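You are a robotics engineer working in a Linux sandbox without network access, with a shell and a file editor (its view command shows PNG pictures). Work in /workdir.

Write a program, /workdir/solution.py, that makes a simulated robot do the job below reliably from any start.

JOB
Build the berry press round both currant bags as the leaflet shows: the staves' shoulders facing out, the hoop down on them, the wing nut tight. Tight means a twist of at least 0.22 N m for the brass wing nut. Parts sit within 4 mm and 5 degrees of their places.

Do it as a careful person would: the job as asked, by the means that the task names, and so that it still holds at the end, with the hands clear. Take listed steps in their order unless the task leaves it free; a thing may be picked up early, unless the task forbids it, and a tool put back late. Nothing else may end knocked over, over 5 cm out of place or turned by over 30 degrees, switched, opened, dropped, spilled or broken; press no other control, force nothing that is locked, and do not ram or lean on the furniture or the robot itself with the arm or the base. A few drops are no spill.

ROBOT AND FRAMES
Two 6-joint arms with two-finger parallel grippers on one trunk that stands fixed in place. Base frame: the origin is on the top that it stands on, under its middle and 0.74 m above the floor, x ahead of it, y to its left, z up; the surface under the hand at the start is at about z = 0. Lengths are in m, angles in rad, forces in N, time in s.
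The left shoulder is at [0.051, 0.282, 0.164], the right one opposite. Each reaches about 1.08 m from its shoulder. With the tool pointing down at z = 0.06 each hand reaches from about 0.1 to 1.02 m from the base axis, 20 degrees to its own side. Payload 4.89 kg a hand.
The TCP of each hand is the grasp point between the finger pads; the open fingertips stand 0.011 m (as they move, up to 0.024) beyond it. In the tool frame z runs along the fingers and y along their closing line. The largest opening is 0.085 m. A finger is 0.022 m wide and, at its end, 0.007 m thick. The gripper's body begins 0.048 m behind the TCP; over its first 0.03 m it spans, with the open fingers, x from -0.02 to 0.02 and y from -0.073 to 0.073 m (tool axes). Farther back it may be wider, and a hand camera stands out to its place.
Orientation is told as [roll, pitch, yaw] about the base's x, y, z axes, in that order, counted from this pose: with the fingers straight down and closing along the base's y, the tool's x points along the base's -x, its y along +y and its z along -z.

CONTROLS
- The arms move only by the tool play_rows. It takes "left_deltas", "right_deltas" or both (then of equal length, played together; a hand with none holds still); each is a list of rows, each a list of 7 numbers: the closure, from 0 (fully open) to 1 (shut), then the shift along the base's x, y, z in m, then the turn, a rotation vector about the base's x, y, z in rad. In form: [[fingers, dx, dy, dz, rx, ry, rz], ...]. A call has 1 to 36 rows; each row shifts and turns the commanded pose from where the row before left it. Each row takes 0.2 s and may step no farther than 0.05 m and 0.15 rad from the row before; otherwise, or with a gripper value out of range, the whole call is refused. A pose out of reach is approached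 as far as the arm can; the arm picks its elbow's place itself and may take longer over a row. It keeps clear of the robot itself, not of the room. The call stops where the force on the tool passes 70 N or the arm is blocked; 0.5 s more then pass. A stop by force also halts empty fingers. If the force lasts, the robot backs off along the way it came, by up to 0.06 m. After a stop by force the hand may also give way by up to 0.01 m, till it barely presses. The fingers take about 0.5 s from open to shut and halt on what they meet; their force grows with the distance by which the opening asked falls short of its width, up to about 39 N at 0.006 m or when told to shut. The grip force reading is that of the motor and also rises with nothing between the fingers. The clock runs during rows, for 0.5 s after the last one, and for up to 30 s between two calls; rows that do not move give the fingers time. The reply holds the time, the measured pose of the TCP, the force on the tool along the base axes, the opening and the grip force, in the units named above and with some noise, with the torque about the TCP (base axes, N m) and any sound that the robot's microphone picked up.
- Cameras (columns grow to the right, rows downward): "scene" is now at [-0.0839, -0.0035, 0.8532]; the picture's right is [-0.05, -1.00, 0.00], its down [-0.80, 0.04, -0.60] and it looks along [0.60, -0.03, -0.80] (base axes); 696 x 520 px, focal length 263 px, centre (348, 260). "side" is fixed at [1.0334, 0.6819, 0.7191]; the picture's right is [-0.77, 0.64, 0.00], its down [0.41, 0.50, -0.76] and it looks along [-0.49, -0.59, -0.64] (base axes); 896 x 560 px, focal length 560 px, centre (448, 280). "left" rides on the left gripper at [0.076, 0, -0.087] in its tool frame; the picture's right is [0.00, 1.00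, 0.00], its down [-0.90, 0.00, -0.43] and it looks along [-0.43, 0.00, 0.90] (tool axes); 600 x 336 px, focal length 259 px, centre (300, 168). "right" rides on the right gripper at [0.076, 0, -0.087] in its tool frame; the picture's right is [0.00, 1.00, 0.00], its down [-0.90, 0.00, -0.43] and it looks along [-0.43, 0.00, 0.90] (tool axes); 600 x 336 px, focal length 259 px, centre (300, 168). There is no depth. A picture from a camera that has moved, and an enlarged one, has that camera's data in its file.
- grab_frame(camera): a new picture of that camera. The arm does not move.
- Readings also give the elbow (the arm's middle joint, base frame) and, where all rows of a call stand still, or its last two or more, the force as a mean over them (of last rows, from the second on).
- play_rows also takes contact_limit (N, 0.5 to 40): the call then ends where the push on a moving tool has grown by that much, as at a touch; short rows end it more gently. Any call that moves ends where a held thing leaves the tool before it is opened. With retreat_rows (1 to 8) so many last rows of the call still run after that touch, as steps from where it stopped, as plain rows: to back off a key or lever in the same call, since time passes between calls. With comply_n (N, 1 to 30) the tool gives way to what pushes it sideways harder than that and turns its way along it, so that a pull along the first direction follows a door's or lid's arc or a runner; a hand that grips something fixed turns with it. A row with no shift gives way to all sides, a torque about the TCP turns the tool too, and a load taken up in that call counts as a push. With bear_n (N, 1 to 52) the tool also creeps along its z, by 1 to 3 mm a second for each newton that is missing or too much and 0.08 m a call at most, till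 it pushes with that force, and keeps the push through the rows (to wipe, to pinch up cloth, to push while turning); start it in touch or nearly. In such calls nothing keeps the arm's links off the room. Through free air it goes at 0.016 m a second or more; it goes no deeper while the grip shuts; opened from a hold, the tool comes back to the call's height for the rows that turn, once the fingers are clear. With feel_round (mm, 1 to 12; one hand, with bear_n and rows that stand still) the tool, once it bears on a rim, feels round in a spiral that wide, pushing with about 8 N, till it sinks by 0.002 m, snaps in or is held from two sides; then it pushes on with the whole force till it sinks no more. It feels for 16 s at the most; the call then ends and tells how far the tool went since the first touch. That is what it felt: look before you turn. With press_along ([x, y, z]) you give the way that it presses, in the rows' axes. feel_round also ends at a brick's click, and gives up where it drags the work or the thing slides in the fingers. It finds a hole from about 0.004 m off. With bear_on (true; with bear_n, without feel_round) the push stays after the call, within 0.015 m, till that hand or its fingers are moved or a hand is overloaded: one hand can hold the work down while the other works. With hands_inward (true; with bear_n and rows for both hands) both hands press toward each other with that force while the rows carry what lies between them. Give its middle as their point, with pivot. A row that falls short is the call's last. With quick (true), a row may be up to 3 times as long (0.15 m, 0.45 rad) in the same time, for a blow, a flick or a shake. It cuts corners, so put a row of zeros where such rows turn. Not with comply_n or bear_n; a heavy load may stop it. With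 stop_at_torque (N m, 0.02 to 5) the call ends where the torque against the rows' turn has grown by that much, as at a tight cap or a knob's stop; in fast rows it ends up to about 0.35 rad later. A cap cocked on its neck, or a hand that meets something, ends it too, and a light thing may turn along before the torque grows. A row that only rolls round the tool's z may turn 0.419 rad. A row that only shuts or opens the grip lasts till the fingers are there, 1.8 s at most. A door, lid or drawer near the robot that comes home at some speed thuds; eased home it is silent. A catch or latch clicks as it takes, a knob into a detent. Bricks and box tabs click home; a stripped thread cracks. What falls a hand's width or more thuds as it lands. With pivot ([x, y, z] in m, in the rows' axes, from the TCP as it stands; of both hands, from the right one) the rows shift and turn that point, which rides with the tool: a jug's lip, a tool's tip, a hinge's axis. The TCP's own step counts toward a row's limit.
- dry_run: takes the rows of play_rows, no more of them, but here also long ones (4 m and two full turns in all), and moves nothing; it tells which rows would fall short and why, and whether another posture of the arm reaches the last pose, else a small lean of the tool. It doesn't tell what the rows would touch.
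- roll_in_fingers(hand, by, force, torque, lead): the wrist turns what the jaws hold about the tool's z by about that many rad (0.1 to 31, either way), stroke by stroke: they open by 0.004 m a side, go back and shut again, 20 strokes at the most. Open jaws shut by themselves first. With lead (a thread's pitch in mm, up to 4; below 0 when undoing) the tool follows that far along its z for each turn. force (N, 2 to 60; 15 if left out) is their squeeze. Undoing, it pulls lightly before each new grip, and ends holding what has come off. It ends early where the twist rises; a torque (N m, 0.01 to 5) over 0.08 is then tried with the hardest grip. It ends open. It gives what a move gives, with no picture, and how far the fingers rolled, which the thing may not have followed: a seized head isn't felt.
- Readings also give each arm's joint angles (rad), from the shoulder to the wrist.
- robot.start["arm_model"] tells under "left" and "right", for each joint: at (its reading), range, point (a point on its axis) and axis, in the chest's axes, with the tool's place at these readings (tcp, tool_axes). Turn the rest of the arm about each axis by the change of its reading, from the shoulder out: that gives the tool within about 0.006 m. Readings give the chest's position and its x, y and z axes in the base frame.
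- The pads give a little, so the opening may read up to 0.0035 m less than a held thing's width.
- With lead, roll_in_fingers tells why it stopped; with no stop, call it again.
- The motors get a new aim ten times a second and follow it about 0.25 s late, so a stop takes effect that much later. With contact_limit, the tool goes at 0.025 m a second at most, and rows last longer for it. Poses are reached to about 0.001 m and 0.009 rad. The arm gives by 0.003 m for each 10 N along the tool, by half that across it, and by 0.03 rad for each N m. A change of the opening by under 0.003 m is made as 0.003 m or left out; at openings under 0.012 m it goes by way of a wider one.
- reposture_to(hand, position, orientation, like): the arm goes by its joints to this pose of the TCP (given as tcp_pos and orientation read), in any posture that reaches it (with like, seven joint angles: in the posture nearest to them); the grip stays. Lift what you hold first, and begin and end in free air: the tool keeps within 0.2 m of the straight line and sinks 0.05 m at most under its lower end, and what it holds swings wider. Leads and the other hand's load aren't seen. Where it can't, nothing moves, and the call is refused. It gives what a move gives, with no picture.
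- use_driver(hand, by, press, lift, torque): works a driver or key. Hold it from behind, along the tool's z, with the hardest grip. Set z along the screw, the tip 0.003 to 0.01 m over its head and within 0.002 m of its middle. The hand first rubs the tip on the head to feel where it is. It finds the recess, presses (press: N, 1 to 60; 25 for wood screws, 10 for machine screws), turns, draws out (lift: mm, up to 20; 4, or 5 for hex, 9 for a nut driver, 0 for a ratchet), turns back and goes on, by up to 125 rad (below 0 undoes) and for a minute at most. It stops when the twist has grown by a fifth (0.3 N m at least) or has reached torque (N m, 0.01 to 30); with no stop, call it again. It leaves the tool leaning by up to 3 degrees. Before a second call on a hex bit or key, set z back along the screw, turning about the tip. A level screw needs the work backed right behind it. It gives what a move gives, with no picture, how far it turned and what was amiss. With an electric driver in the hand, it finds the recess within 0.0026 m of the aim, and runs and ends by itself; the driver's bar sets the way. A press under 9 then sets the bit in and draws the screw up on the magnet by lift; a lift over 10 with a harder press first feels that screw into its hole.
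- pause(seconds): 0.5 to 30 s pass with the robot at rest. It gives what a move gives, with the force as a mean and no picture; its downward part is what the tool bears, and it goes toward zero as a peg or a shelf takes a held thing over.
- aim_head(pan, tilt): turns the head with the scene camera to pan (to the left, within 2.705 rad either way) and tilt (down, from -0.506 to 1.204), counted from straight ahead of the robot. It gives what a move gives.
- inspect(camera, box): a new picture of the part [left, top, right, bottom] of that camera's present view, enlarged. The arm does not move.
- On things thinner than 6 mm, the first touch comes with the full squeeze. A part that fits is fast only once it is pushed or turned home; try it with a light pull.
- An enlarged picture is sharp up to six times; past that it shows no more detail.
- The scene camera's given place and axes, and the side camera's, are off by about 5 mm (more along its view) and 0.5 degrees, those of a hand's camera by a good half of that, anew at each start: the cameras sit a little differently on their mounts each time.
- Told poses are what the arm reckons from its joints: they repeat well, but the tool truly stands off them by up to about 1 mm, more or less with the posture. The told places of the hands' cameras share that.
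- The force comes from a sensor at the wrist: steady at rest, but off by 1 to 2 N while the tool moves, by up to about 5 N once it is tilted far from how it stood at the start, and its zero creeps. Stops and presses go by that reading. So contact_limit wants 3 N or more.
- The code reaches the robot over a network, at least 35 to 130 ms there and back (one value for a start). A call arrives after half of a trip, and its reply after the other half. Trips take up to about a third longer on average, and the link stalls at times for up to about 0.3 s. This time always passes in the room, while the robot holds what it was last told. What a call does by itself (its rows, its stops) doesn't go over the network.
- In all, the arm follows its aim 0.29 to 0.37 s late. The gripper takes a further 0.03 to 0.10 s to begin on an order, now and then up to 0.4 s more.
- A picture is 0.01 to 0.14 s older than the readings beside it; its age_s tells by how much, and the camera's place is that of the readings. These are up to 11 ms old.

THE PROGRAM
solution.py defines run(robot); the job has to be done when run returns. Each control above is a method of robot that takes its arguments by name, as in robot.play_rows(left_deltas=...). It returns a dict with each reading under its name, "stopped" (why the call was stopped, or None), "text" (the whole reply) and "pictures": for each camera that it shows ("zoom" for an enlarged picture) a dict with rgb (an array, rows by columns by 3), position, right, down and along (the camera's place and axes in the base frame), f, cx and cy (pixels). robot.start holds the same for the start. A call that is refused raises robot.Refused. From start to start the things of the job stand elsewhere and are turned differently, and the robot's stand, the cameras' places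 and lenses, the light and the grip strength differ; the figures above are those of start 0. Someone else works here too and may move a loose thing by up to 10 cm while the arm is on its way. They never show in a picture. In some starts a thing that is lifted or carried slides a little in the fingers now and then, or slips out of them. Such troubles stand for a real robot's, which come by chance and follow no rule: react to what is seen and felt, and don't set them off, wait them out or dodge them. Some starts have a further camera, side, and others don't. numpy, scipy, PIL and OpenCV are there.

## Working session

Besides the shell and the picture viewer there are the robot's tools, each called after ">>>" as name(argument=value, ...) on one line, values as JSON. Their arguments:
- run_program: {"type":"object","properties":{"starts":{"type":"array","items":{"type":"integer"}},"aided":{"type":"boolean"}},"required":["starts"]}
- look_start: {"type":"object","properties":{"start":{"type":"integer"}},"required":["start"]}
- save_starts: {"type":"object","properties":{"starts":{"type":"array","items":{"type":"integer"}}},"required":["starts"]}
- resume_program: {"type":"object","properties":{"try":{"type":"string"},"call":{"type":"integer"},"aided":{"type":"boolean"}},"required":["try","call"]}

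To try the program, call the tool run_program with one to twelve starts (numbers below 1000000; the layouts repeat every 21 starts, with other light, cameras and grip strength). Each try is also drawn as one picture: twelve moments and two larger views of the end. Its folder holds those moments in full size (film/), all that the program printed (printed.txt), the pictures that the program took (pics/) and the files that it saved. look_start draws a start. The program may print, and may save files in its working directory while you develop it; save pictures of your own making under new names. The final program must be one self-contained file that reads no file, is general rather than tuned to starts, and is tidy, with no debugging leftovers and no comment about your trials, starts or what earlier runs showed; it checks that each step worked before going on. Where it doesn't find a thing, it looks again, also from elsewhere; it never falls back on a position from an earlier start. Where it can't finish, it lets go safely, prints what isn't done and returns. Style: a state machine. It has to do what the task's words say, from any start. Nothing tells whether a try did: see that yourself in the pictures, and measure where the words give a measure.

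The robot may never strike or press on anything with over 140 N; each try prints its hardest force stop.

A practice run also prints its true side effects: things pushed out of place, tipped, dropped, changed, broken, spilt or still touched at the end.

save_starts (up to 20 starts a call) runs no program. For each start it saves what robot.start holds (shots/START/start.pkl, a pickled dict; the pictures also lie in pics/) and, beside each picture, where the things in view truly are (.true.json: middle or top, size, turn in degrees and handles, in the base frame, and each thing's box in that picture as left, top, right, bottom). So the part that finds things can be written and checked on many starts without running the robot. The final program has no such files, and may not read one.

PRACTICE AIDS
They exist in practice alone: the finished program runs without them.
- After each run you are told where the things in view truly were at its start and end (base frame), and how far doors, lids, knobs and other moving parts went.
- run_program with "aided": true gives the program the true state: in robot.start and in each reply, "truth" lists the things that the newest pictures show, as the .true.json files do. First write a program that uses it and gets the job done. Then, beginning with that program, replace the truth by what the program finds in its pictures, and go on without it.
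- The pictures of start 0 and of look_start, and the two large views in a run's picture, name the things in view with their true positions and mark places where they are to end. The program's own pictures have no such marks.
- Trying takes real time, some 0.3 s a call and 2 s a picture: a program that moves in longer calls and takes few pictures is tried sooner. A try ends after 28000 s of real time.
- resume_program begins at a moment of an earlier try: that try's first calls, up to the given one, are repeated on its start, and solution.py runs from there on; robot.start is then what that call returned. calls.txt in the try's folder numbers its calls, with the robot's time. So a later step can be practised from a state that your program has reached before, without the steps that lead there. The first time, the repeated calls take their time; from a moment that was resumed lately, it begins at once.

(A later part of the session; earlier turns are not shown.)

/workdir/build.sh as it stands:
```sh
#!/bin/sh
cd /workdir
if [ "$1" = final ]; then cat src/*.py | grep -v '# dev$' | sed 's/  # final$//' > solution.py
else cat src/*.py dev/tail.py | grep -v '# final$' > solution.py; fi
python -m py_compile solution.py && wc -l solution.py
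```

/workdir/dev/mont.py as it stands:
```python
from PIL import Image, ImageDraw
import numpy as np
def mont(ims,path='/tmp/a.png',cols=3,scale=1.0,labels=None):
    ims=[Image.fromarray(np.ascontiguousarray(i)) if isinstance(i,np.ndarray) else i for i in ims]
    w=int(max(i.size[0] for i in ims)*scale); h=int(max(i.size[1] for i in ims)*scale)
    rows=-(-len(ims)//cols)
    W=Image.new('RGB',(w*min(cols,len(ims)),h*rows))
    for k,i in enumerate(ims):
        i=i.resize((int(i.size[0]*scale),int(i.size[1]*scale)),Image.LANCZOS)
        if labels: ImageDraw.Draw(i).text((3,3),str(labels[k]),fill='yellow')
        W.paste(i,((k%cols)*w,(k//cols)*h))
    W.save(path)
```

```bash
cd /workdir; grep -n "!!" runs/045_start20/log.txt; cat dev/lg.sh; n=$(grep "did not come up" runs/045_start20/log.txt | awk '{print $1}'); sh dev/lg.sh 045_start20 $((n-75)) $((n+2)) | cut -c1-200; sh dev/lg.sh 045_start20 $((n-5)) $((n+4)) all | cut -c1-260; ls runs/045_start20 | grep -E "^o0(7[6-9]|8[0-9])"
```

```text
155: 160   271 !! Setback the right arm did not arrive: stopped in row 11 (right hand): the held thing left the tool; the commanded pose is now the measured one
398: 368   573 !! Setback the right arm did not arrive: stopped in row 7 (right hand): the held thing left the tool; the commanded pose is now the measured one
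682: 612   907 !! Setback the left arm did not arrive: stopped in row 5 (left hand): the held thing left the tool; the commanded pose is now the measured one
784: 713  1032 !! Setback the right arm did not arrive: stopped in row 7 (right hand): the held thing left the tool; the commanded pose is now the measured one
818: 759  1082 !! Setback the plate did not come up
#!/bin/sh
# usage: lg.sh run from to [all]
f=$(ls -d /workdir/runs/$1*/log.txt | head -1)
if [ -n "$4" ]; then awk -v a=$2 -v b=$3 '$1>=a && $1<=b' $f | cut -c1-230; else grep -v "^ *[0-9]* *[0-9]*     " $f | grep -v checkpoint | awk -v a=$2 -v b=$3 '$1>=a && $1<=b' | cut -c1-190; fi
 684   997   base 0.705 [-0.214 -0.077 -0.09] 0.101
 687  1003   lowered [0.6 -0.7 -1] [-0.5 -1 1.8] [0.14 -0.07 0.01] True
 693  1009   base 0.696 [-0.585 0.267 -0.109] 0.0894
 694  1009   seen 0.777 newest 0.8 [-1.1 0.8 -0.2] 0.43 tilt 0.427 z 127.5
 694  1009   misfit 0.423 0.45
 701  1016   base 0.705 [0.525 -0.287 -0.343] -0.0429
 701  1016   audit block 0 0.626 1.43 0.716 True
 701  1016   audit block 1 0.659 0.646 0.555 True
 701  1016   audit plate 0 0.256 1.82 0.109 False
 701  1017 == plate 0 right [0.628 -0.434 0.018] merit 1.01 16 10 give 0 t 946.5
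 705  1024   seen 0.79 newest 0.79 [-0.068 -0.37 0] 0.429 tilt 0.43 z 8.41
 708  1027   seen 0.839 newest 0.865 [0.172 -0.035 0.243] 0.205 tilt 0.238 z 8.75
 711  1030   gripped -0.7 37.2 [0.6 -0.6 1.3]
 713  1032 !! Setback the right arm did not arrive: stopped in row 7 (right hand): the held thing left the tool; the commanded pose is now the measured one
 716  1035 leaflet 0.817 [0.286 -0.005] -3.09
 742  1053   base 0.722 [-0.272 0.078 -0.061] 0.106
 748  1060   base 0.735 [0.164 0.306 -0.134] -0.00492
 748  1060   audit block 0 0.687 0.432 0.599 True
 748  1060   audit block 1 0.668 0.689 0.467 True
 748  1060   audit plate 0 0.284 0.541 0.572 False
 748  1066 stock right missing {}
 748  1067 == plate 0 right [0.629 -0.434 0.018] merit 1.01 16 10 give 0 t 1312.5
 752  1075   seen 0.79 newest 0.79 [0.408 -0.375 0.001] 0.0876 tilt 0.351 z 8.63
 755  1077   seen 0.834 newest 0.852 [0.06 0.053 -0.07] 0.103 tilt 0.25 z 8.6
 758  1081   gripped -0.7 38 [-0.4 0.6 0.6]
 759  1082 !! Setback the plate did not come up
 754  1077     right 4 {'contact_limit': 8} at [629.2 -434.4 69.8] roll -2.63 F [0.5 0.6 1.4] T [-0.1 0.06 -0.02] w 47.1 None
 755  1077   seen 0.834 newest 0.852 [0.06 0.053 -0.07] 0.103 tilt 0.25 z 8.6
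 756  1078     right 4 {} at [629.6 -434.3 70.7] roll -2.63 F [0.4 0.1 0.3] T [-0.03 0.05 -0.02] w 47.1 None
 757  1079     right 8 {'contact_limit': 6} at [629.6 -434.4 40.1] roll -2.63 F [0.3 0.4 0.8] T [-0.08 0.05 -0.03] w 47.1 None
 758  1081     right 3 {} at [629.7 -434.4 40.2] roll -2.63 F [-0.4 0.6 0.6] T [0 0.01 -0.03] w 30.3 None
 758  1081   gripped -0.7 38 [-0.4 0.6 0.6]
 759  1082     right 6 {'contact_limit': 20} at [629.5 -434.5 59.3] roll -2.63 F [0.4 -0.1 -0.2] T [-0.01 0.04 -0.04] w 0 stopped in row 6 (right hand): the held thing left the tool; the commanded pose is now the measured one
 759  1082 !! Setback the plate did not come up
 760  1083     right 3 {} at [629.5 -434.5 59.5] roll -2.63 F [0.6 -0.2 -0.1] T [0 0.08 -0.04] w 8.1 None
 761  1084     right 9 {'contact_limit': 15} at [629.2 -434.4 99.4] roll -2.63 F [0.1 0.8 -0.4] T [-0.12 -0.01 -0.04] w 8.1 None
 762  1085 leaflet 0.814 [0.286 -0.005] -3.06
 763  1089     right 32 {} at [516.1 -488.4 342.4] roll 0.485 F [0.3 0.7 0.5] T [-0.13 0.01 -0.01] w 8.1 None
o0794_review.jpg
o0794_stock.jpg
o0800_approach.jpg
o0806_held.jpg
o0807_base.jpg
o0817_base.jpg
o0818_put.jpg
o0825_approach.jpg
o0831_held.jpg
o0832_base.jpg
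o0841_nut.jpg
o0849_nut.jpg
o0857_nut.jpg
o0865_nut.jpg
o0873_nut.jpg
o0881_nut.jpg
o0889_nut.jpg
```

```bash
cd /workdir && ./build.sh final && awk 'length($0)>120' solution.py | wc -l && python dev/names.py; grep -nE "note\(|show\(|checkpoint\(|\.force\b|open\(|# dev|# final|traceback" solution.py | head; grep -n "print(" solution.py; md5sum solution.py; cp solution.py dev/keep/solution_final_046.py; sed -n 1,40p solution.py
```

```text
2433 solution.py
0
unused globals ['flush', 'run']
unused attrs []
unknown attrs ['FULL']
1904:                print(f"Setback: {trouble}.")
2426:            print(f"Not done: {', '.join(undone) or 'the last check'} ({self.trouble or 'no arm has a way'}).")
2428:            print(f"The press is built, and its nut is tight at {self.twist:.2f} N m.")
bdced7d0a739f7a057e1bbc505324376  solution.py
"""Builds the berry press round its two currant bags.

The hand cameras find each part by its colour and fit a model of its edges to the pictures.
A planner picks grasps and paths that keep the hand clear of everything known. A state machine
takes the parts in the leaflet's order and looks at each one before it goes on.
"""
import functools
import itertools

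import cv2
import numpy as np
from scipy import ndimage
from scipy.spatial import ConvexHull, cKDTree
from scipy.spatial.transform import Rotation

MM = 1e-3
DEG = np.pi / 180
X_AXIS, Y_AXIS, UP = np.eye(3)


def best_of(options):
    """The best of some tuples that each begin with a score."""
    return max(options, key=lambda option: option[0])


def best_first(options):
    return sorted(options, key=lambda option: option[0], reverse=True)


# ---------------------------------------------------------------- poses

def turn(vector):
    return cv2.Rodrigues(np.asarray(vector, float))[0]


def turn_vector(matrix):
    return Rotation.from_matrix(matrix).as_rotvec()


def rot_x(angle):
```

>>> run_program(starts=[113,114,115,116,117,118,119])

```text
start 113: the program ran to its end; ended at 1247 s after 643 calls; force stops 0; side effects: none; picture: runs/046_start113/film.png
truly, at the start (base frame, m): red press base middle [0.482, -0.055, 0.099], turned 90.0 degrees; oak press stave middle [0.402, -0.467, 0.056], turned 180.0 degrees; oak press stave middle [0.538, -0.289, 0.056], turned -172.0 degrees; oak press stave middle [0.322, -0.227, 0.048], turned 94.0 degrees; oak press stave middle [0.402, -0.299, 0.056], turned 180.0 degrees; oak press stave middle [0.353, -0.291, 0.048], turned -105.0 degrees; oak press stave middle [0.519, -0.489, 0.056], turned 170.0 degrees; oak press stave middle [0.623, -0.454, 0.056], turned 153.0 degrees; oak press stave middle [0.347, -0.345, 0.048], turned -74.0 degrees; oak press stave middle [0.467, -0.299, 0.056], turned 0.0 degrees; oak press stave middle [0.434, -0.242, 0.056], turned 102.0 degrees; muslin currant bag middle [0.62, -0.225, 0.043], turned -150.0 degrees; half-round press board middle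 [0.617, 0.388, 0.022], turned 55.0 degrees; dark press block middle [0.397, 0.389, 0.02], turned 15.0 degrees; muslin currant bag middle [0.517, -0.384, 0.043], turned 108.0 degrees; half-round press board middle [0.609, 0.183, 0.022], turned -90.0 degrees
truly, at the end (base frame, m): red press base middle [0.482, -0.055, 0.099], turned 90.0 degrees; oak press stave middle [0.512, -0.109, 0.078], turned -54.0 degrees; oak press stave middle [0.432, -0.001, 0.078], turned 126.0 degrees; oak press stave middle [0.511, 0.0, 0.078], turned 54.0 degrees; oak press stave middle [0.408, -0.035, 0.078], turned 163.0 degrees; oak press stave middle [0.536, -0.075, 0.078], turned -18.0 degrees; oak press stave middle [0.473, -0.122, 0.078], turned -90.0 degrees; oak press stave middle [0.433, -0.109, 0.078], turned -126.0 degrees; oak press stave middle [0.409, -0.076, 0.078], turned -161.0 degrees; oak press stave middle [0.536, -0.034, 0.078], turned 19.0 degrees; oak press stave middle [0.472, 0.012, 0.078], turned 91.0 degrees; muslin currant bag middle [0.502, -0.053, 0.065], turned -89.0 degrees; half-round press board middle [0.44, -0.056, 0.114], turned 90.0 degrees; dark press block middle [0.472, -0.08, 0.14], turned 90.0 degrees; muslin currant bag middle [0.441, -0.055, 0.065], turned 90.0 degrees; half-round press board middle [0.505, -0.055, 0.114], turned -90.0 degrees
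The press is built, and its nut is tight at 0.62 N m.

start 114: the program ran to its end; ended at 1480 s after 735 calls; force stops 0; side effects: none; picture: runs/046_start114/film.png
truly, at the start (base frame, m): red press base middle [0.472, -0.1, 0.099], turned 90.0 degrees; oak press stave middle [0.519, -0.629, 0.009], turned 142.0 degrees; oak press stave middle [0.567, -0.212, 0.015], turned -18.0 degrees; oak press stave middle [0.402, -0.405, 0.056], turned 180.0 degrees; oak press stave middle [0.402, -0.349, 0.056], turned 180.0 degrees; oak press stave middle [0.402, -0.293, 0.056], turned 180.0 degrees; oak press stave middle [0.628, -0.516, 0.056], turned -75.0 degrees; oak press stave middle [0.467, -0.461, 0.056], turned 0.0 degrees; oak press stave middle [0.349, -0.363, 0.048], turned 5.0 degrees; oak press stave middle [0.467, -0.349, 0.056], turned 0.0 degrees; oak press stave middle [0.345, -0.244, 0.015], turned -148.0 degrees; muslin currant bag middle [0.553, -0.351, 0.043], turned 92.0 degrees; half-round press board middle [0.643, 0.294, 0.022], turned -105.0 degrees; dark press block middle [0.562, 0.36, 0.02], turned -31.0 degrees; muslin currant bag middle [0.55, -0.475, 0.043], turned -90.0 degrees; half-round press board middle [0.603, 0.142, 0.022], turned -92.0 degrees
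truly, at the end (base frame, m): red press base middle [0.472, -0.1, 0.099], turned 90.0 degrees; oak press stave middle [0.462, -0.167, 0.078], turned -90.0 degrees; oak press stave middle [0.501, -0.154, 0.078], turned -54.0 degrees; oak press stave middle [0.399, -0.079, 0.078], turned 162.0 degrees; oak press stave middle [0.423, -0.045, 0.078], turned 126.0 degrees; oak press stave middle [0.462, -0.033, 0.078], turned 90.0 degrees; oak press stave middle [0.399, -0.121, 0.078], turned -162.0 degrees; oak press stave middle [0.526, -0.121, 0.078], turned -18.0 degrees; oak press stave middle [0.526, -0.079, 0.078], turned 18.0 degrees; oak press stave middle [0.502, -0.045, 0.078], turned 54.0 degrees; oak press stave middle [0.423, -0.154, 0.078], turned -126.0 degrees; muslin currant bag middle [0.493, -0.099, 0.065], turned -90.0 degrees; half-round press board middle [0.429, -0.101, 0.114], turned 91.0 degrees; dark press block middle [0.463, -0.125, 0.14], turned -89.0 degrees; muslin currant bag middle [0.432, -0.101, 0.065], turned 89.0 degrees; half-round press board middle [0.495, -0.1, 0.114], turned -90.0 degrees
The press is built, and its nut is tight at 0.42 N m.

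start 115: the program ran to its end; ended at 1419 s after 732 calls; force stops 0; side effects: none; picture: runs/046_start115/film.png
truly, at the start (base frame, m): red press base middle [0.458, -0.121, 0.099], turned -91.0 degrees; oak press stave middle [0.634, -0.642, 0.009], turned 61.0 degrees; oak press stave middle [0.402, -0.461, 0.056], turned -180.0 degrees; oak press stave middle [0.35, -0.402, 0.048], turned -69.0 degrees; oak press stave middle [0.348, -0.274, 0.048], turned -180.0 degrees; oak press stave middle [0.428, -0.369, 0.056], turned 1.0 degrees; oak press stave middle [0.565, -0.599, 0.009], turned 116.0 degrees; oak press stave middle [0.506, -0.615, 0.015], turned 172.0 degrees; oak press stave middle [0.345, -0.355, 0.048], turned 17.0 degrees; oak press stave middle [0.467, -0.349, 0.056], turned 0.0 degrees; oak press stave middle [0.467, -0.293, 0.056], turned 0.0 degrees; muslin currant bag middle [0.525, -0.364, 0.043], turned -84.0 degrees; half-round press board middle [0.606, 0.274, 0.022], turned 93.0 degrees; dark press block middle [0.469, 0.336, 0.02], turned 17.0 degrees; muslin currant bag middle [0.595, -0.494, 0.043], turned 3.0 degrees; half-round press board middle [0.618, 0.13, 0.022], turned -87.0 degrees
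truly, at the end (base frame, m): red press base middle [0.458, -0.121, 0.099], turned -91.0 degrees; oak press stave middle [0.466, -0.189, 0.078], turned -92.0 degrees; oak press stave middle [0.427, -0.175, 0.078], turned -127.0 degrees; oak press stave middle [0.531, -0.144, 0.078], turned -19.0 degrees; oak press stave middle [0.508, -0.069, 0.078], turned 53.0 degrees; oak press stave middle [0.532, -0.102, 0.078], turned 17.0 degrees; oak press stave middle [0.43, -0.067, 0.078], turned 125.0 degrees; oak press stave middle [0.506, -0.177, 0.078], turned -56.0 degrees; oak press stave middle [0.404, -0.141, 0.078], turned -162.0 degrees; oak press stave middle [0.405, -0.099, 0.078], turned 161.0 degrees; oak press stave middle [0.469, -0.054, 0.078], turned 89.0 degrees; muslin currant bag middle [0.437, -0.119, 0.065], turned 90.0 degrees; half-round press board middle [0.5, -0.123, 0.114], turned -92.0 degrees; dark press block middle [0.467, -0.148, 0.14], turned 88.0 degrees; muslin currant bag middle [0.497, -0.122, 0.065], turned -92.0 degrees; half-round press board middle [0.435, -0.121, 0.114], turned 88.0 degrees
Setback: the board is not where it was.
The press is built, and its nut is tight at 0.52 N m.

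start 116: the program ran to its end; ended at 1250 s after 623 calls; force stops 0; side effects: none; picture: runs/046_start116/film.png
truly, at the start (base frame, m): red press base middle [0.472, -0.1, 0.099], turned 90.0 degrees; oak press stave middle [0.402, -0.517, 0.056], turned -180.0 degrees; oak press stave middle [0.402, -0.461, 0.056], turned -180.0 degrees; oak press stave middle [0.402, -0.405, 0.056], turned -180.0 degrees; oak press stave middle [0.349, -0.404, 0.048], turned -143.0 degrees; oak press stave middle [0.402, -0.293, 0.056], turned -180.0 degrees; oak press stave middle [0.547, -0.39, 0.056], turned -125.0 degrees; oak press stave middle [0.644, -0.298, 0.056], turned -116.0 degrees; oak press stave middle [0.343, -0.336, 0.048], turned -35.0 degrees; oak press stave middle [0.363, -0.285, 0.048], turned -21.0 degrees; oak press stave middle [0.437, -0.399, 0.056], turned -173.0 degrees; muslin currant bag middle [0.537, -0.302, 0.043], turned 97.0 degrees; half-round press board middle [0.629, 0.316, 0.022], turned -83.0 degrees; dark press block middle [0.449, 0.366, 0.019], turned 37.0 degrees; muslin currant bag middle [0.511, -0.483, 0.043], turned 67.0 degrees; half-round press board middle [0.649, 0.101, 0.022], turned 95.0 degrees
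truly, at the end (base frame, m): red press base middle [0.472, -0.1, 0.099], turned 90.0 degrees; oak press stave middle [0.462, -0.167, 0.078], turned -90.0 degrees; oak press stave middle [0.423, -0.154, 0.078], turned -125.0 degrees; oak press stave middle [0.399, -0.121, 0.078], turned -161.0 degrees; oak press stave middle [0.501, -0.154, 0.078], turned -54.0 degrees; oak press stave middle [0.462, -0.033, 0.078], turned 90.0 degrees; oak press stave middle [0.398, -0.079, 0.078], turned 162.0 degrees; oak press stave middle [0.423, -0.046, 0.078], turned 126.0 degrees; oak press stave middle [0.526, -0.079, 0.078], turned 18.0 degrees; oak press stave middle [0.502, -0.046, 0.078], turned 54.0 degrees; oak press stave middle [0.526, -0.121, 0.078], turned -18.0 degrees; muslin currant bag middle [0.492, -0.101, 0.065], turned -91.0 degrees; half-round press board middle [0.429, -0.101, 0.114], turned 90.0 degrees; dark press block middle [0.463, -0.075, 0.14], turned 90.0 degrees; muslin currant bag middle [0.43, -0.099, 0.065], turned 90.0 degrees; half-round press board middle [0.494, -0.1, 0.114], turned -90.0 degrees
The press is built, and its nut is tight at 0.52 N m.

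start 117: the program ran to its end; ended at 1425 s after 733 calls; force stops 0; side effects: none; picture: runs/046_start117/film.png
truly, at the start (base frame, m): red press base middle [0.472, 0.0, 0.099], turned 90.0 degrees; oak press stave middle [0.444, -0.126, 0.042], turned -6.0 degrees; oak press stave middle [0.606, -0.432, 0.056], turned -123.0 degrees; oak press stave middle [0.314, -0.268, 0.009], turned -67.0 degrees; oak press stave middle [0.402, -0.249, 0.056], turned 180.0 degrees; oak press stave middle [0.402, -0.193, 0.056], turned 180.0 degrees; oak press stave middle [0.494, -0.444, 0.056], turned -177.0 degrees; oak press stave middle [0.658, -0.104, 0.009], turned -151.0 degrees; oak press stave middle [0.467, -0.305, 0.056], turned 0.0 degrees; oak press stave middle [0.352, -0.175, 0.048], turned -58.0 degrees; oak press stave middle [0.355, -0.223, 0.048], turned 66.0 degrees; muslin currant bag middle [0.546, -0.235, 0.043], turned 90.0 degrees; half-round press board middle [0.593, 0.461, 0.021], turned -80.0 degrees; dark press block middle [0.367, 0.438, 0.019], turned -91.0 degrees; muslin currant bag middle [0.55, -0.375, 0.043], turned -90.0 degrees; half-round press board middle [0.648, 0.225, 0.022], turned 119.0 degrees
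truly, at the end (base frame, m): red press base middle [0.472, 0.0, 0.099], turned 90.0 degrees; oak press stave middle [0.501, -0.054, 0.078], turned -55.0 degrees; oak press stave middle [0.526, -0.021, 0.078], turned -18.0 degrees; oak press stave middle [0.423, -0.054, 0.078], turned -126.0 degrees; oak press stave middle [0.422, 0.054, 0.078], turned 126.0 degrees; oak press stave middle [0.462, 0.067, 0.078], turned 90.0 degrees; oak press stave middle [0.398, -0.02, 0.078], turned -162.0 degrees; oak press stave middle [0.462, -0.067, 0.078], turned -91.0 degrees; oak press stave middle [0.526, 0.021, 0.078], turned 18.0 degrees; oak press stave middle [0.501, 0.054, 0.078], turned 54.0 degrees; oak press stave middle [0.398, 0.021, 0.078], turned 162.0 degrees; muslin currant bag middle [0.432, -0.001, 0.065], turned 91.0 degrees; half-round press board middle [0.43, -0.001, 0.114], turned 90.0 degrees; dark press block middle [0.463, 0.024, 0.14], turned 90.0 degrees; muslin currant bag middle [0.492, 0.0, 0.065], turned -91.0 degrees; half-round press board middle [0.495, 0.0, 0.114], turned -90.0 degrees
The press is built, and its nut is tight at 0.39 N m.

start 118: the program ran to its end; ended at 1802 s after 930 calls; force stops 0; side effects: none; picture: runs/046_start118/film.png
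truly, at the start (base frame, m): red press base middle [0.472, 0.1, 0.099], turned 90.0 degrees; oak press stave middle [0.441, -0.435, 0.01], turned 165.0 degrees; oak press stave middle [0.469, -0.05, 0.048], turned 93.0 degrees; oak press stave middle [0.315, -0.231, 0.009], turned -63.0 degrees; oak press stave middle [0.402, -0.149, 0.056], turned -180.0 degrees; oak press stave middle [0.346, -0.092, 0.048], turned -175.0 degrees; oak press stave middle [0.595, -0.277, 0.056], turned 72.0 degrees; oak press stave middle [0.363, -0.025, 0.013], turned 90.0 degrees; oak press stave middle [0.434, -0.21, 0.056], turned -143.0 degrees; oak press stave middle [0.467, -0.149, 0.056], turned 0.0 degrees; oak press stave middle [0.347, -0.153, 0.048], turned 2.0 degrees; muslin currant bag middle [0.547, -0.112, 0.043], turned 48.0 degrees; half-round press board middle [0.659, 0.556, 0.018], turned -83.0 degrees; dark press block middle [0.491, 0.562, 0.019], turned 114.0 degrees; muslin currant bag middle [0.581, -0.363, 0.041], turned -50.0 degrees; half-round press board middle [0.654, 0.399, 0.02], turned -161.0 degrees
truly, at the end (base frame, m): red press base middle [0.472, 0.1, 0.099], turned 90.0 degrees; oak press stave middle [0.462, 0.033, 0.078], turned -90.0 degrees; oak press stave middle [0.462, 0.167, 0.078], turned 90.0 degrees; oak press stave middle [0.423, 0.046, 0.078], turned -125.0 degrees; oak press stave middle [0.526, 0.121, 0.078], turned 18.0 degrees; oak press stave middle [0.501, 0.155, 0.078], turned 54.0 degrees; oak press stave middle [0.398, 0.079, 0.078], turned -161.0 degrees; oak press stave middle [0.501, 0.046, 0.078], turned -55.0 degrees; oak press stave middle [0.526, 0.079, 0.078], turned -18.0 degrees; oak press stave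 middle [0.423, 0.155, 0.078], turned 127.0 degrees; oak press stave middle [0.398, 0.121, 0.078], turned 163.0 degrees; muslin currant bag middle [0.432, 0.101, 0.065], turned 88.0 degrees; half-round press board middle [0.496, 0.099, 0.114], turned -90.0 degrees; dark press block middle [0.462, 0.125, 0.14], turned -89.0 degrees; muslin currant bag middle [0.494, 0.099, 0.065], turned -90.0 degrees; half-round press board middle [0.43, 0.1, 0.114], turned 90.0 degrees
Setback: the right arm did not arrive: stopped in row 24 (right hand): the held thing left the tool; the commanded pose is now the measured one.
Setback: the stave did not come up.
The press is built, and its nut is tight at 0.51 N m.

start 119: the program ran to its end; ended at 1433 s after 710 calls; force stops 0; side effects: none; picture: runs/046_start119/film.png
truly, at the start (base frame, m): red press base middle [0.509, -0.003, 0.099], turned 91.0 degrees; oak press stave middle [0.567, -0.532, 0.009], turned 66.0 degrees; oak press stave middle [0.313, -0.429, 0.009], turned -34.0 degrees; oak press stave middle [0.352, -0.319, 0.048], turned -130.0 degrees; oak press stave middle [0.355, -0.182, 0.048], turned -149.0 degrees; oak press stave middle [0.402, -0.193, 0.056], turned -180.0 degrees; oak press stave middle [0.505, -0.464, 0.048], turned 92.0 degrees; oak press stave middle [0.547, -0.288, 0.056], turned -172.0 degrees; oak press stave middle [0.467, -0.305, 0.056], turned 0.0 degrees; oak press stave middle [0.467, -0.249, 0.056], turned 0.0 degrees; oak press stave middle [0.467, -0.193, 0.056], turned 0.0 degrees; muslin currant bag middle [0.579, -0.181, 0.043], turned 147.0 degrees; half-round press board middle [0.636, 0.467, 0.02], turned -65.0 degrees; dark press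 block middle [0.515, 0.439, 0.02], turned -175.0 degrees; muslin currant bag middle [0.55, -0.375, 0.043], turned -90.0 degrees; half-round press board middle [0.648, 0.216, 0.022], turned -69.0 degrees
truly, at the end (base frame, m): red press base middle [0.509, -0.003, 0.099], turned 91.0 degrees; oak press stave middle [0.5, -0.07, 0.078], turned -90.0 degrees; oak press stave middle [0.539, -0.057, 0.078], turned -53.0 degrees; oak press stave middle [0.435, -0.025, 0.078], turned -161.0 degrees; oak press stave middle [0.459, 0.05, 0.078], turned 127.0 degrees; oak press stave middle [0.538, 0.051, 0.078], turned 55.0 degrees; oak press stave middle [0.46, -0.058, 0.078], turned -125.0 degrees; oak press stave middle [0.435, 0.016, 0.078], turned 163.0 degrees; oak press stave middle [0.563, -0.024, 0.078], turned -17.0 degrees; oak press stave middle [0.562, 0.018, 0.078], turned 18.0 degrees; oak press stave middle [0.497, 0.063, 0.078], turned 91.0 degrees; muslin currant bag middle [0.529, -0.002, 0.065], turned -89.0 degrees; half-round press board middle [0.466, -0.004, 0.114], turned 91.0 degrees; dark press block middle [0.5, -0.029, 0.14], turned 90.0 degrees; muslin currant bag middle [0.468, -0.005, 0.065], turned 90.0 degrees; half-round press board middle [0.531, -0.003, 0.114], turned -90.0 degrees
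The press is built, and its nut is tight at 0.45 N m.
```

View /workdir/runs/046_start118/film.png

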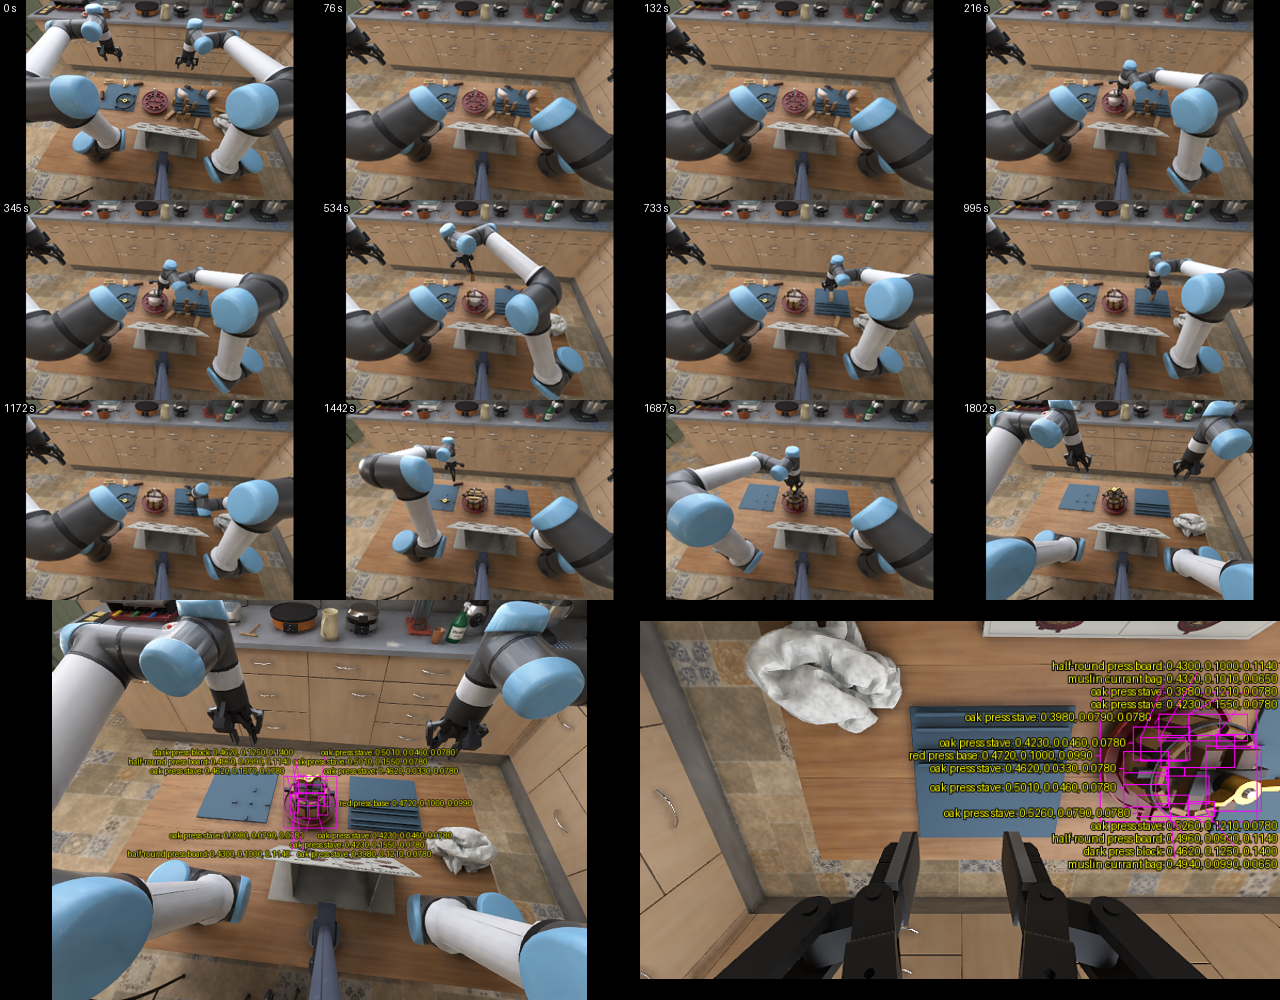

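>>> run_program(starts=[120,121,122,123,124,125,126])

```text
start 120: the program ran to its end; ended at 1549 s after 780 calls; force stops 0; side effects: none; picture: runs/047_start120/film.png
truly, at the start (base frame, m): red press base middle [0.459, -0.006, 0.099], turned 92.0 degrees; oak press stave middle [0.41, -0.426, 0.056], turned -180.0 degrees; oak press stave middle [0.527, -0.265, 0.056], turned -110.0 degrees; oak press stave middle [0.345, -0.275, 0.048], turned 42.0 degrees; oak press stave middle [0.409, -0.258, 0.056], turned -180.0 degrees; oak press stave middle [0.344, -0.173, 0.048], turned -29.0 degrees; oak press stave middle [0.505, -0.445, 0.056], turned 147.0 degrees; oak press stave middle [0.474, -0.369, 0.056], turned 0.0 degrees; oak press stave middle [0.474, -0.313, 0.056], turned 0.0 degrees; oak press stave middle [0.474, -0.257, 0.056], turned 0.0 degrees; oak press stave middle [0.474, -0.201, 0.056], turned 0.0 degrees; muslin currant bag middle [0.601, -0.196, 0.043], turned -95.0 degrees; half-round press board middle [0.567, 0.464, 0.019], turned 2.0 degrees; dark press block middle [0.374, 0.42, 0.019], turned -76.0 degrees; muslin currant bag middle [0.609, -0.453, 0.043], turned 165.0 degrees; half-round press board middle [0.667, 0.253, 0.019], turned -90.0 degrees
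truly, at the end (base frame, m): red press base middle [0.459, -0.006, 0.099], turned 92.0 degrees; oak press stave middle [0.386, -0.029, 0.078], turned -159.0 degrees; oak press stave middle [0.408, 0.047, 0.078], turned 129.0 degrees; oak press stave middle [0.412, -0.062, 0.078], turned -124.0 degrees; oak press stave middle [0.513, 0.017, 0.078], turned 20.0 degrees; oak press stave middle [0.487, 0.05, 0.078], turned 56.0 degrees; oak press stave middle [0.491, -0.059, 0.078], turned -52.0 degrees; oak press stave middle [0.514, -0.025, 0.078], turned -16.0 degrees; oak press stave middle [0.385, 0.012, 0.078], turned 164.0 degrees; oak press stave middle [0.452, -0.073, 0.078], turned -89.0 degrees; oak press stave middle [0.447, 0.061, 0.078], turned 92.0 degrees; muslin currant bag middle [0.479, -0.007, 0.065], turned -86.0 degrees; half-round press board middle [0.482, -0.005, 0.114], turned -88.0 degrees; dark press block middle [0.448, 0.019, 0.14], turned -88.0 degrees; muslin currant bag middle [0.42, -0.009, 0.065], turned 92.0 degrees; half-round press board middle [0.417, -0.007, 0.114], turned 93.0 degrees
Setback: the stave did not come up.
Setback: the right arm did not arrive: stopped in row 12 (right hand): the held thing left the tool; the commanded pose is now the measured one.
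The press is built, and its nut is tight at 0.40 N m.

start 121: the program ran to its end; ended at 1355 s after 663 calls; force stops 0; side effects: none; picture: runs/047_start121/film.png
truly, at the start (base frame, m): red press base middle [0.471, -0.017, 0.099], turned 97.0 degrees; oak press stave middle [0.612, -0.323, 0.056], turned 47.0 degrees; oak press stave middle [0.513, -0.465, 0.048], turned -100.0 degrees; oak press stave middle [0.343, -0.257, 0.048], turned -116.0 degrees; oak press stave middle [0.402, -0.249, 0.056], turned -180.0 degrees; oak press stave middle [0.343, -0.305, 0.048], turned 164.0 degrees; oak press stave middle [0.608, -0.424, 0.056], turned -97.0 degrees; oak press stave middle [0.636, -0.278, 0.056], turned 178.0 degrees; oak press stave middle [0.467, -0.305, 0.056], turned 0.0 degrees; oak press stave middle [0.467, -0.249, 0.056], turned 0.0 degrees; oak press stave middle [0.467, -0.193, 0.056], turned 0.0 degrees; muslin currant bag middle [0.546, -0.235, 0.043], turned 90.0 degrees; half-round press board middle [0.577, 0.428, 0.022], turned 159.0 degrees; dark press block middle [0.393, 0.451, 0.019], turned 65.0 degrees; muslin currant bag middle [0.55, -0.375, 0.043], turned -90.0 degrees; half-round press board middle [0.646, 0.26, 0.02], turned -73.0 degrees
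truly, at the end (base frame, m): red press base middle [0.471, -0.017, 0.099], turned 97.0 degrees; oak press stave middle [0.506, -0.067, 0.078], turned -47.0 degrees; oak press stave middle [0.469, -0.084, 0.078], turned -84.0 degrees; oak press stave middle [0.522, 0.01, 0.078], turned 24.0 degrees; oak press stave middle [0.415, 0.031, 0.078], turned 133.0 degrees; oak press stave middle [0.4, -0.046, 0.078], turned -155.0 degrees; oak press stave middle [0.428, -0.077, 0.078], turned -120.0 degrees; oak press stave middle [0.527, -0.031, 0.078], turned -11.0 degrees; oak press stave middle [0.395, -0.005, 0.078], turned 169.0 degrees; oak press stave middle [0.494, 0.041, 0.078], turned 60.0 degrees; oak press stave middle [0.453, 0.048, 0.078], turned 97.0 degrees; muslin currant bag middle [0.49, -0.014, 0.065], turned -82.0 degrees; half-round press board middle [0.428, -0.022, 0.114], turned 97.0 degrees; dark press block middle [0.458, 0.007, 0.14], turned 97.0 degrees; muslin currant bag middle [0.43, -0.022, 0.065], turned 96.0 degrees; half-round press board middle [0.493, -0.014, 0.114], turned -84.0 degrees
The press is built, and its nut is tight at 0.41 N m.

start 122: the program ran to its end; ended at 1608 s after 845 calls; force stops 0; side effects: none; picture: runs/047_start122/film.png
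truly, at the start (base frame, m): red press base middle [0.472, 0.1, 0.099], turned 90.0 degrees; oak press stave middle [0.305, -0.348, 0.009], turned 71.0 degrees; oak press stave middle [0.643, -0.045, 0.048], turned 100.0 degrees; oak press stave middle [0.347, -0.195, 0.048], turned -166.0 degrees; oak press stave middle [0.402, -0.149, 0.056], turned -180.0 degrees; oak press stave middle [0.402, -0.093, 0.056], turned -180.0 degrees; oak press stave middle [0.543, -0.241, 0.056], turned -53.0 degrees; oak press stave middle [0.577, -0.011, 0.009], turned -89.0 degrees; oak press stave middle [0.344, -0.072, 0.048], turned -139.0 degrees; oak press stave middle [0.467, -0.149, 0.056], turned 0.0 degrees; oak press stave middle [0.467, -0.093, 0.056], turned 0.0 degrees; muslin currant bag middle [0.557, -0.157, 0.043], turned 109.0 degrees; half-round press board middle [0.647, 0.545, 0.022], turned -118.0 degrees; dark press block middle [0.498, 0.539, 0.02], turned 157.0 degrees; muslin currant bag middle [0.564, -0.322, 0.043], turned -151.0 degrees; half-round press board middle [0.609, 0.333, 0.022], turned -90.0 degrees
truly, at the end (base frame, m): red press base middle [0.472, 0.1, 0.099], turned 90.0 degrees; oak press stave middle [0.423, 0.046, 0.078], turned -125.0 degrees; oak press stave middle [0.422, 0.154, 0.078], turned 126.0 degrees; oak press stave middle [0.502, 0.046, 0.078], turned -54.0 degrees; oak press stave middle [0.399, 0.121, 0.078], turned 162.0 degrees; oak press stave middle [0.501, 0.155, 0.078], turned 54.0 degrees; oak press stave middle [0.398, 0.079, 0.078], turned -161.0 degrees; oak press stave middle [0.462, 0.033, 0.078], turned -90.0 degrees; oak press stave middle [0.526, 0.121, 0.078], turned 19.0 degrees; oak press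 stave middle [0.526, 0.079, 0.078], turned -18.0 degrees; oak press stave middle [0.462, 0.167, 0.078], turned 89.0 degrees; muslin currant bag middle [0.431, 0.102, 0.065], turned 90.0 degrees; half-round press board middle [0.494, 0.098, 0.114], turned -90.0 degrees; dark press block middle [0.46, 0.074, 0.14], turned 25.0 degrees; muslin currant bag middle [0.491, 0.1, 0.065], turned -91.0 degrees; half-round press board middle [0.43, 0.1, 0.114], turned 91.0 degrees
Setback: the right arm did not arrive: stopped in row 21 (right hand): the held thing left the tool; the commanded pose is now the measured one.
Setback: the left arm did not arrive: stopped in row 17 (left hand): the held thing left the tool; the commanded pose is now the measured one.
The press is built, and its nut is tight at 0.51 N m.

start 123: the program ran to its end; ended at 1400 s after 707 calls; force stops 0; side effects: none; picture: runs/047_start123/film.png
truly, at the start (base frame, m): red press base middle [0.451, -0.069, 0.099], turned 84.0 degrees; oak press stave middle [0.503, -0.465, 0.056], turned -165.0 degrees; oak press stave middle [0.309, -0.454, 0.015], turned 93.0 degrees; oak press stave middle [0.402, -0.355, 0.056], turned -180.0 degrees; oak press stave middle [0.402, -0.299, 0.056], turned -180.0 degrees; oak press stave middle [0.365, -0.243, 0.048], turned 170.0 degrees; oak press stave middle [0.623, -0.491, 0.056], turned -77.0 degrees; oak press stave middle [0.622, -0.433, 0.056], turned 96.0 degrees; oak press stave middle [0.346, -0.314, 0.048], turned 93.0 degrees; oak press stave middle [0.467, -0.299, 0.056], turned 0.0 degrees; oak press stave middle [0.467, -0.243, 0.056], turned 0.0 degrees; muslin currant bag middle [0.659, -0.246, 0.041],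 turned -166.0 degrees; half-round press board middle [0.652, 0.404, 0.019], turned -47.0 degrees; dark press block middle [0.511, 0.399, 0.02], turned -93.0 degrees; muslin currant bag middle [0.55, -0.295, 0.043], turned 77.0 degrees; half-round press board middle [0.619, 0.168, 0.022], turned -97.0 degrees
truly, at the end (base frame, m): red press base middle [0.451, -0.069, 0.099], turned 84.0 degrees; oak press stave middle [0.375, -0.081, 0.078], turned -168.0 degrees; oak press stave middle [0.397, -0.117, 0.078], turned -132.0 degrees; oak press stave middle [0.502, -0.095, 0.078], turned -24.0 degrees; oak press stave middle [0.507, -0.054, 0.078], turned 12.0 degrees; oak press stave middle [0.486, -0.018, 0.078], turned 48.0 degrees; oak press stave middle [0.434, -0.134, 0.078], turned -95.0 degrees; oak press stave middle [0.475, -0.125, 0.078], turned -61.0 degrees; oak press stave middle [0.38, -0.04, 0.078], turned 157.0 degrees; oak press stave middle [0.407, -0.01, 0.078], turned 120.0 degrees; oak press stave middle [0.448, -0.001, 0.078], turned 84.0 degrees; muslin currant bag middle [0.47, -0.07, 0.065], turned -96.0 degrees; half-round press board middle [0.41, -0.063, 0.114], turned 85.0 degrees; dark press block middle [0.445, -0.043, 0.14], turned 84.0 degrees; muslin currant bag middle [0.412, -0.065, 0.065], turned 84.0 degrees; half-round press board middle [0.474, -0.071, 0.114], turned -96.0 degrees
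Setback: the stave is not where it was.
The press is built, and its nut is tight at 0.60 N m.

start 124: the program ran to its end; ended at 1447 s after 730 calls; force stops 0; side effects: none; picture: runs/047_start124/film.png
truly, at the start (base frame, m): red press base middle [0.452, 0.036, 0.099], turned 90.0 degrees; oak press stave middle [0.624, -0.328, 0.056], turned -60.0 degrees; oak press stave middle [0.402, -0.311, 0.056], turned 180.0 degrees; oak press stave middle [0.402, -0.255, 0.056], turned -180.0 degrees; oak press stave middle [0.402, -0.199, 0.056], turned -180.0 degrees; oak press stave middle [0.36, -0.223, 0.048], turned -12.0 degrees; oak press stave middle [0.473, -0.45, 0.015], turned -22.0 degrees; oak press stave middle [0.31, -0.347, 0.009], turned 28.0 degrees; oak press stave middle [0.467, -0.255, 0.056], turned 0.0 degrees; oak press stave middle [0.434, -0.146, 0.056], turned 5.0 degrees; oak press stave middle [0.348, -0.121, 0.048], turned 166.0 degrees; muslin currant bag middle [0.527, -0.155, 0.043], turned 70.0 degrees; half-round press board middle [0.608, 0.471, 0.022], turned 179.0 degrees; dark press block middle [0.397, 0.508, 0.02], turned 1.0 degrees; muslin currant bag middle [0.55, -0.325, 0.043], turned -90.0 degrees; half-round press board middle [0.659, 0.259, 0.02], turned -152.0 degrees
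truly, at the end (base frame, m): red press base middle [0.452, 0.036, 0.099], turned 90.0 degrees; oak press stave middle [0.403, -0.019, 0.078], turned -125.0 degrees; oak press stave middle [0.506, 0.016, 0.078], turned -17.0 degrees; oak press stave middle [0.379, 0.015, 0.078], turned -161.0 degrees; oak press stave middle [0.481, 0.091, 0.078], turned 55.0 degrees; oak press stave middle [0.379, 0.057, 0.078], turned 163.0 degrees; oak press stave middle [0.482, -0.017, 0.078], turned -53.0 degrees; oak press stave middle [0.443, -0.031, 0.078], turned -89.0 degrees; oak press stave middle [0.506, 0.057, 0.078], turned 18.0 degrees; oak press stave middle [0.442, 0.103, 0.078], turned 91.0 degrees; oak press stave middle [0.403, 0.09, 0.078], turned 127.0 degrees; muslin currant bag middle [0.472, 0.037, 0.065], turned -89.0 degrees; half-round press board middle [0.474, 0.036, 0.114], turned -90.0 degrees; dark press block middle [0.444, 0.012, 0.14], turned 91.0 degrees; muslin currant bag middle [0.412, 0.036, 0.065], turned 90.0 degrees; half-round press board middle [0.411, 0.036, 0.114], turned 91.0 degrees
The press is built, and its nut is tight at 0.62 N m.

start 125: the program ran to its end; ended at 1319 s after 668 calls; force stops 0; side effects: none; picture: runs/047_start125/film.png
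truly, at the start (base frame, m): red press base middle [0.472, -0.1, 0.099], turned 90.0 degrees; oak press stave middle [0.509, -0.453, 0.056], turned -142.0 degrees; oak press stave middle [0.497, -0.364, 0.056], turned -13.0 degrees; oak press stave middle [0.402, -0.405, 0.056], turned 180.0 degrees; oak press stave middle [0.402, -0.349, 0.056], turned 180.0 degrees; oak press stave middle [0.344, -0.294, 0.048], turned 81.0 degrees; oak press stave middle [0.624, -0.529, 0.056], turned -39.0 degrees; oak press stave middle [0.513, -0.548, 0.056], turned 101.0 degrees; oak press stave middle [0.363, -0.377, 0.048], turned -18.0 degrees; oak press stave middle [0.305, -0.338, 0.015], turned -93.0 degrees; oak press stave middle [0.467, -0.293, 0.056], turned 0.0 degrees; muslin currant bag middle [0.546, -0.335, 0.043], turned 90.0 degrees; half-round press board middle [0.587, 0.315, 0.022], turned 10.0 degrees; dark press block middle [0.465, 0.326, 0.02], turned 86.0 degrees; muslin currant bag middle [0.608, -0.278, 0.043], turned -84.0 degrees; half-round press board middle [0.6, 0.131, 0.022], turned -94.0 degrees
truly, at the end (base frame, m): red press base middle [0.472, -0.1, 0.099], turned 90.0 degrees; oak press stave middle [0.398, -0.121, 0.078], turned -162.0 degrees; oak press stave middle [0.399, -0.079, 0.078], turned 162.0 degrees; oak press stave middle [0.526, -0.079, 0.078], turned 19.0 degrees; oak press stave middle [0.501, -0.045, 0.078], turned 54.0 degrees; oak press stave middle [0.423, -0.046, 0.078], turned 126.0 degrees; oak press stave middle [0.462, -0.167, 0.078], turned -89.0 degrees; oak press stave middle [0.502, -0.154, 0.078], turned -54.0 degrees; oak press stave middle [0.526, -0.121, 0.078], turned -19.0 degrees; oak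 press stave middle [0.423, -0.154, 0.078], turned -126.0 degrees; oak press stave middle [0.462, -0.033, 0.078], turned 89.0 degrees; muslin currant bag middle [0.491, -0.1, 0.065], turned -90.0 degrees; half-round press board middle [0.431, -0.1, 0.114], turned 90.0 degrees; dark press block middle [0.462, -0.074, 0.14], turned -90.0 degrees; muslin currant bag middle [0.432, -0.099, 0.065], turned 88.0 degrees; half-round press board middle [0.494, -0.1, 0.114], turned -90.0 degrees
The press is built, and its nut is tight at 0.58 N m.

start 126: the program ran to its end; ended at 1378 s after 714 calls; force stops 0; side effects: none; picture: runs/047_start126/film.png
truly, at the start (base frame, m): red press base middle [0.479, -0.011, 0.099], turned 94.0 degrees; oak press stave middle [0.419, -0.435, 0.056], turned -178.0 degrees; oak press stave middle [0.362, -0.423, 0.048], turned 153.0 degrees; oak press stave middle [0.416, -0.323, 0.056], turned -178.0 degrees; oak press stave middle [0.343, -0.256, 0.048], turned -91.0 degrees; oak press stave middle [0.346, -0.326, 0.048], turned 76.0 degrees; oak press stave middle [0.544, -0.44, 0.056], turned 60.0 degrees; oak press stave middle [0.53, -0.375, 0.056], turned -77.0 degrees; oak press stave middle [0.48, -0.321, 0.056], turned 2.0 degrees; oak press stave middle [0.345, -0.206, 0.048], turned 128.0 degrees; oak press stave middle [0.477, -0.209, 0.056], turned 2.0 degrees; muslin currant bag middle [0.557, -0.249, 0.043], turned 92.0 degrees; half-round press board middle [0.654, 0.365, 0.021], turned 74.0 degrees; dark press block middle [0.658, 0.461, 0.012], turned 81.0 degrees; muslin currant bag middle [0.637, -0.433, 0.043], turned -100.0 degrees; half-round press board middle [0.609, 0.233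, 0.022], turned -90.0 degrees
truly, at the end (base frame, m): red press base middle [0.479, -0.011, 0.099], turned 94.0 degrees; oak press stave middle [0.512, -0.064, 0.078], turned -51.0 degrees; oak press stave middle [0.434, -0.069, 0.078], turned -122.0 degrees; oak press stave middle [0.404, 0.004, 0.078], turned 167.0 degrees; oak press stave middle [0.531, 0.013, 0.078], turned 21.0 degrees; oak press stave middle [0.407, -0.038, 0.078], turned -157.0 degrees; oak press stave middle [0.474, -0.079, 0.078], turned -86.0 degrees; oak press stave middle [0.534, -0.029, 0.078], turned -14.0 degrees; oak press stave middle [0.426, 0.039, 0.078], turned 130.0 degrees; oak press stave middle [0.505, 0.045, 0.078], turned 58.0 degrees; oak press stave middle [0.465, 0.055, 0.078], turned 94.0 degrees; muslin currant bag middle [0.439, -0.016, 0.065], turned 92.0 degrees; half-round press board middle [0.437, -0.015, 0.114], turned 94.0 degrees; dark press block middle [0.467, 0.013, 0.14], turned -86.0 degrees; muslin currant bag middle [0.499, -0.01, 0.065], turned -86.0 degrees; half-round press board middle [0.502, -0.01, 0.114], turned -86.0 degrees
Setback: the right arm did not arrive: stopped in row 1 (right hand): the held thing left the tool; the commanded pose is now the measured one.
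The press is built, and its nut is tight at 0.61 N m.
```

```bash
cd /workdir && ls runs/047_start122/pics | grep png | tail -48 | tr '\n' ' '; ls runs/047_start122/film; cat dev/m.py; grep -n "BLOCK\b\|\"block\"" src/20_parts.py
```

```text
722_zoom.png 723_zoom.png 724_zoom.png 725_zoom.png 727_zoom.png 728_zoom.png 729_zoom.png 730_zoom.png 732_zoom.png 733_zoom.png 734_zoom.png 735_zoom.png 737_zoom.png 739_zoom.png 741_zoom.png 744_zoom.png 747_zoom.png 754_zoom.png 755_zoom.png 762_zoom.png 765_zoom.png 766_zoom.png 769_zoom.png 771_zoom.png 773_zoom.png 777_zoom.png 780_zoom.png 786_zoom.png 787_zoom.png 795_zoom.png 798_zoom.png 799_zoom.png 803_zoom.png 806_zoom.png 813_zoom.png 814_zoom.png 823_zoom.png 832_zoom.png 840_zoom.png 848_zoom.png 856_zoom.png 864_zoom.png 873_zoom.png 884_zoom.png 886_zoom.png 888_zoom.png 891_scene.png 900_scene.png 00_0s.png
01_37s.png
02_112s.png
03_179s.png
04_295s.png
05_411s.png
06_637s.png
07_864s.png
08_1064s.png
09_1242s.png
10_1540s.png
11_1608s.png
import sys; sys.path.insert(0,'/workdir/dev')
from mont import *
import os
mont([Image.open(p).resize((600,336)) for p in sys.argv[2:]],'/tmp/a.png',int(sys.argv[1]),labels=[p[5:] for p in sys.argv[2:]])
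30:BLOCK = Shape([box(-44.8, 44.8, -11.8, 11.8, 0, 23.8)])
```

```bash
cd /workdir && P=runs/047_start122/pics; python dev/m.py 2 $P/765_zoom.png $P/769_zoom.png $P/771_zoom.png $P/773_zoom.png $P/884_zoom.png $P/886_zoom.png $P/888_zoom.png $P/799_zoom.png
```

```text
(no output)
```

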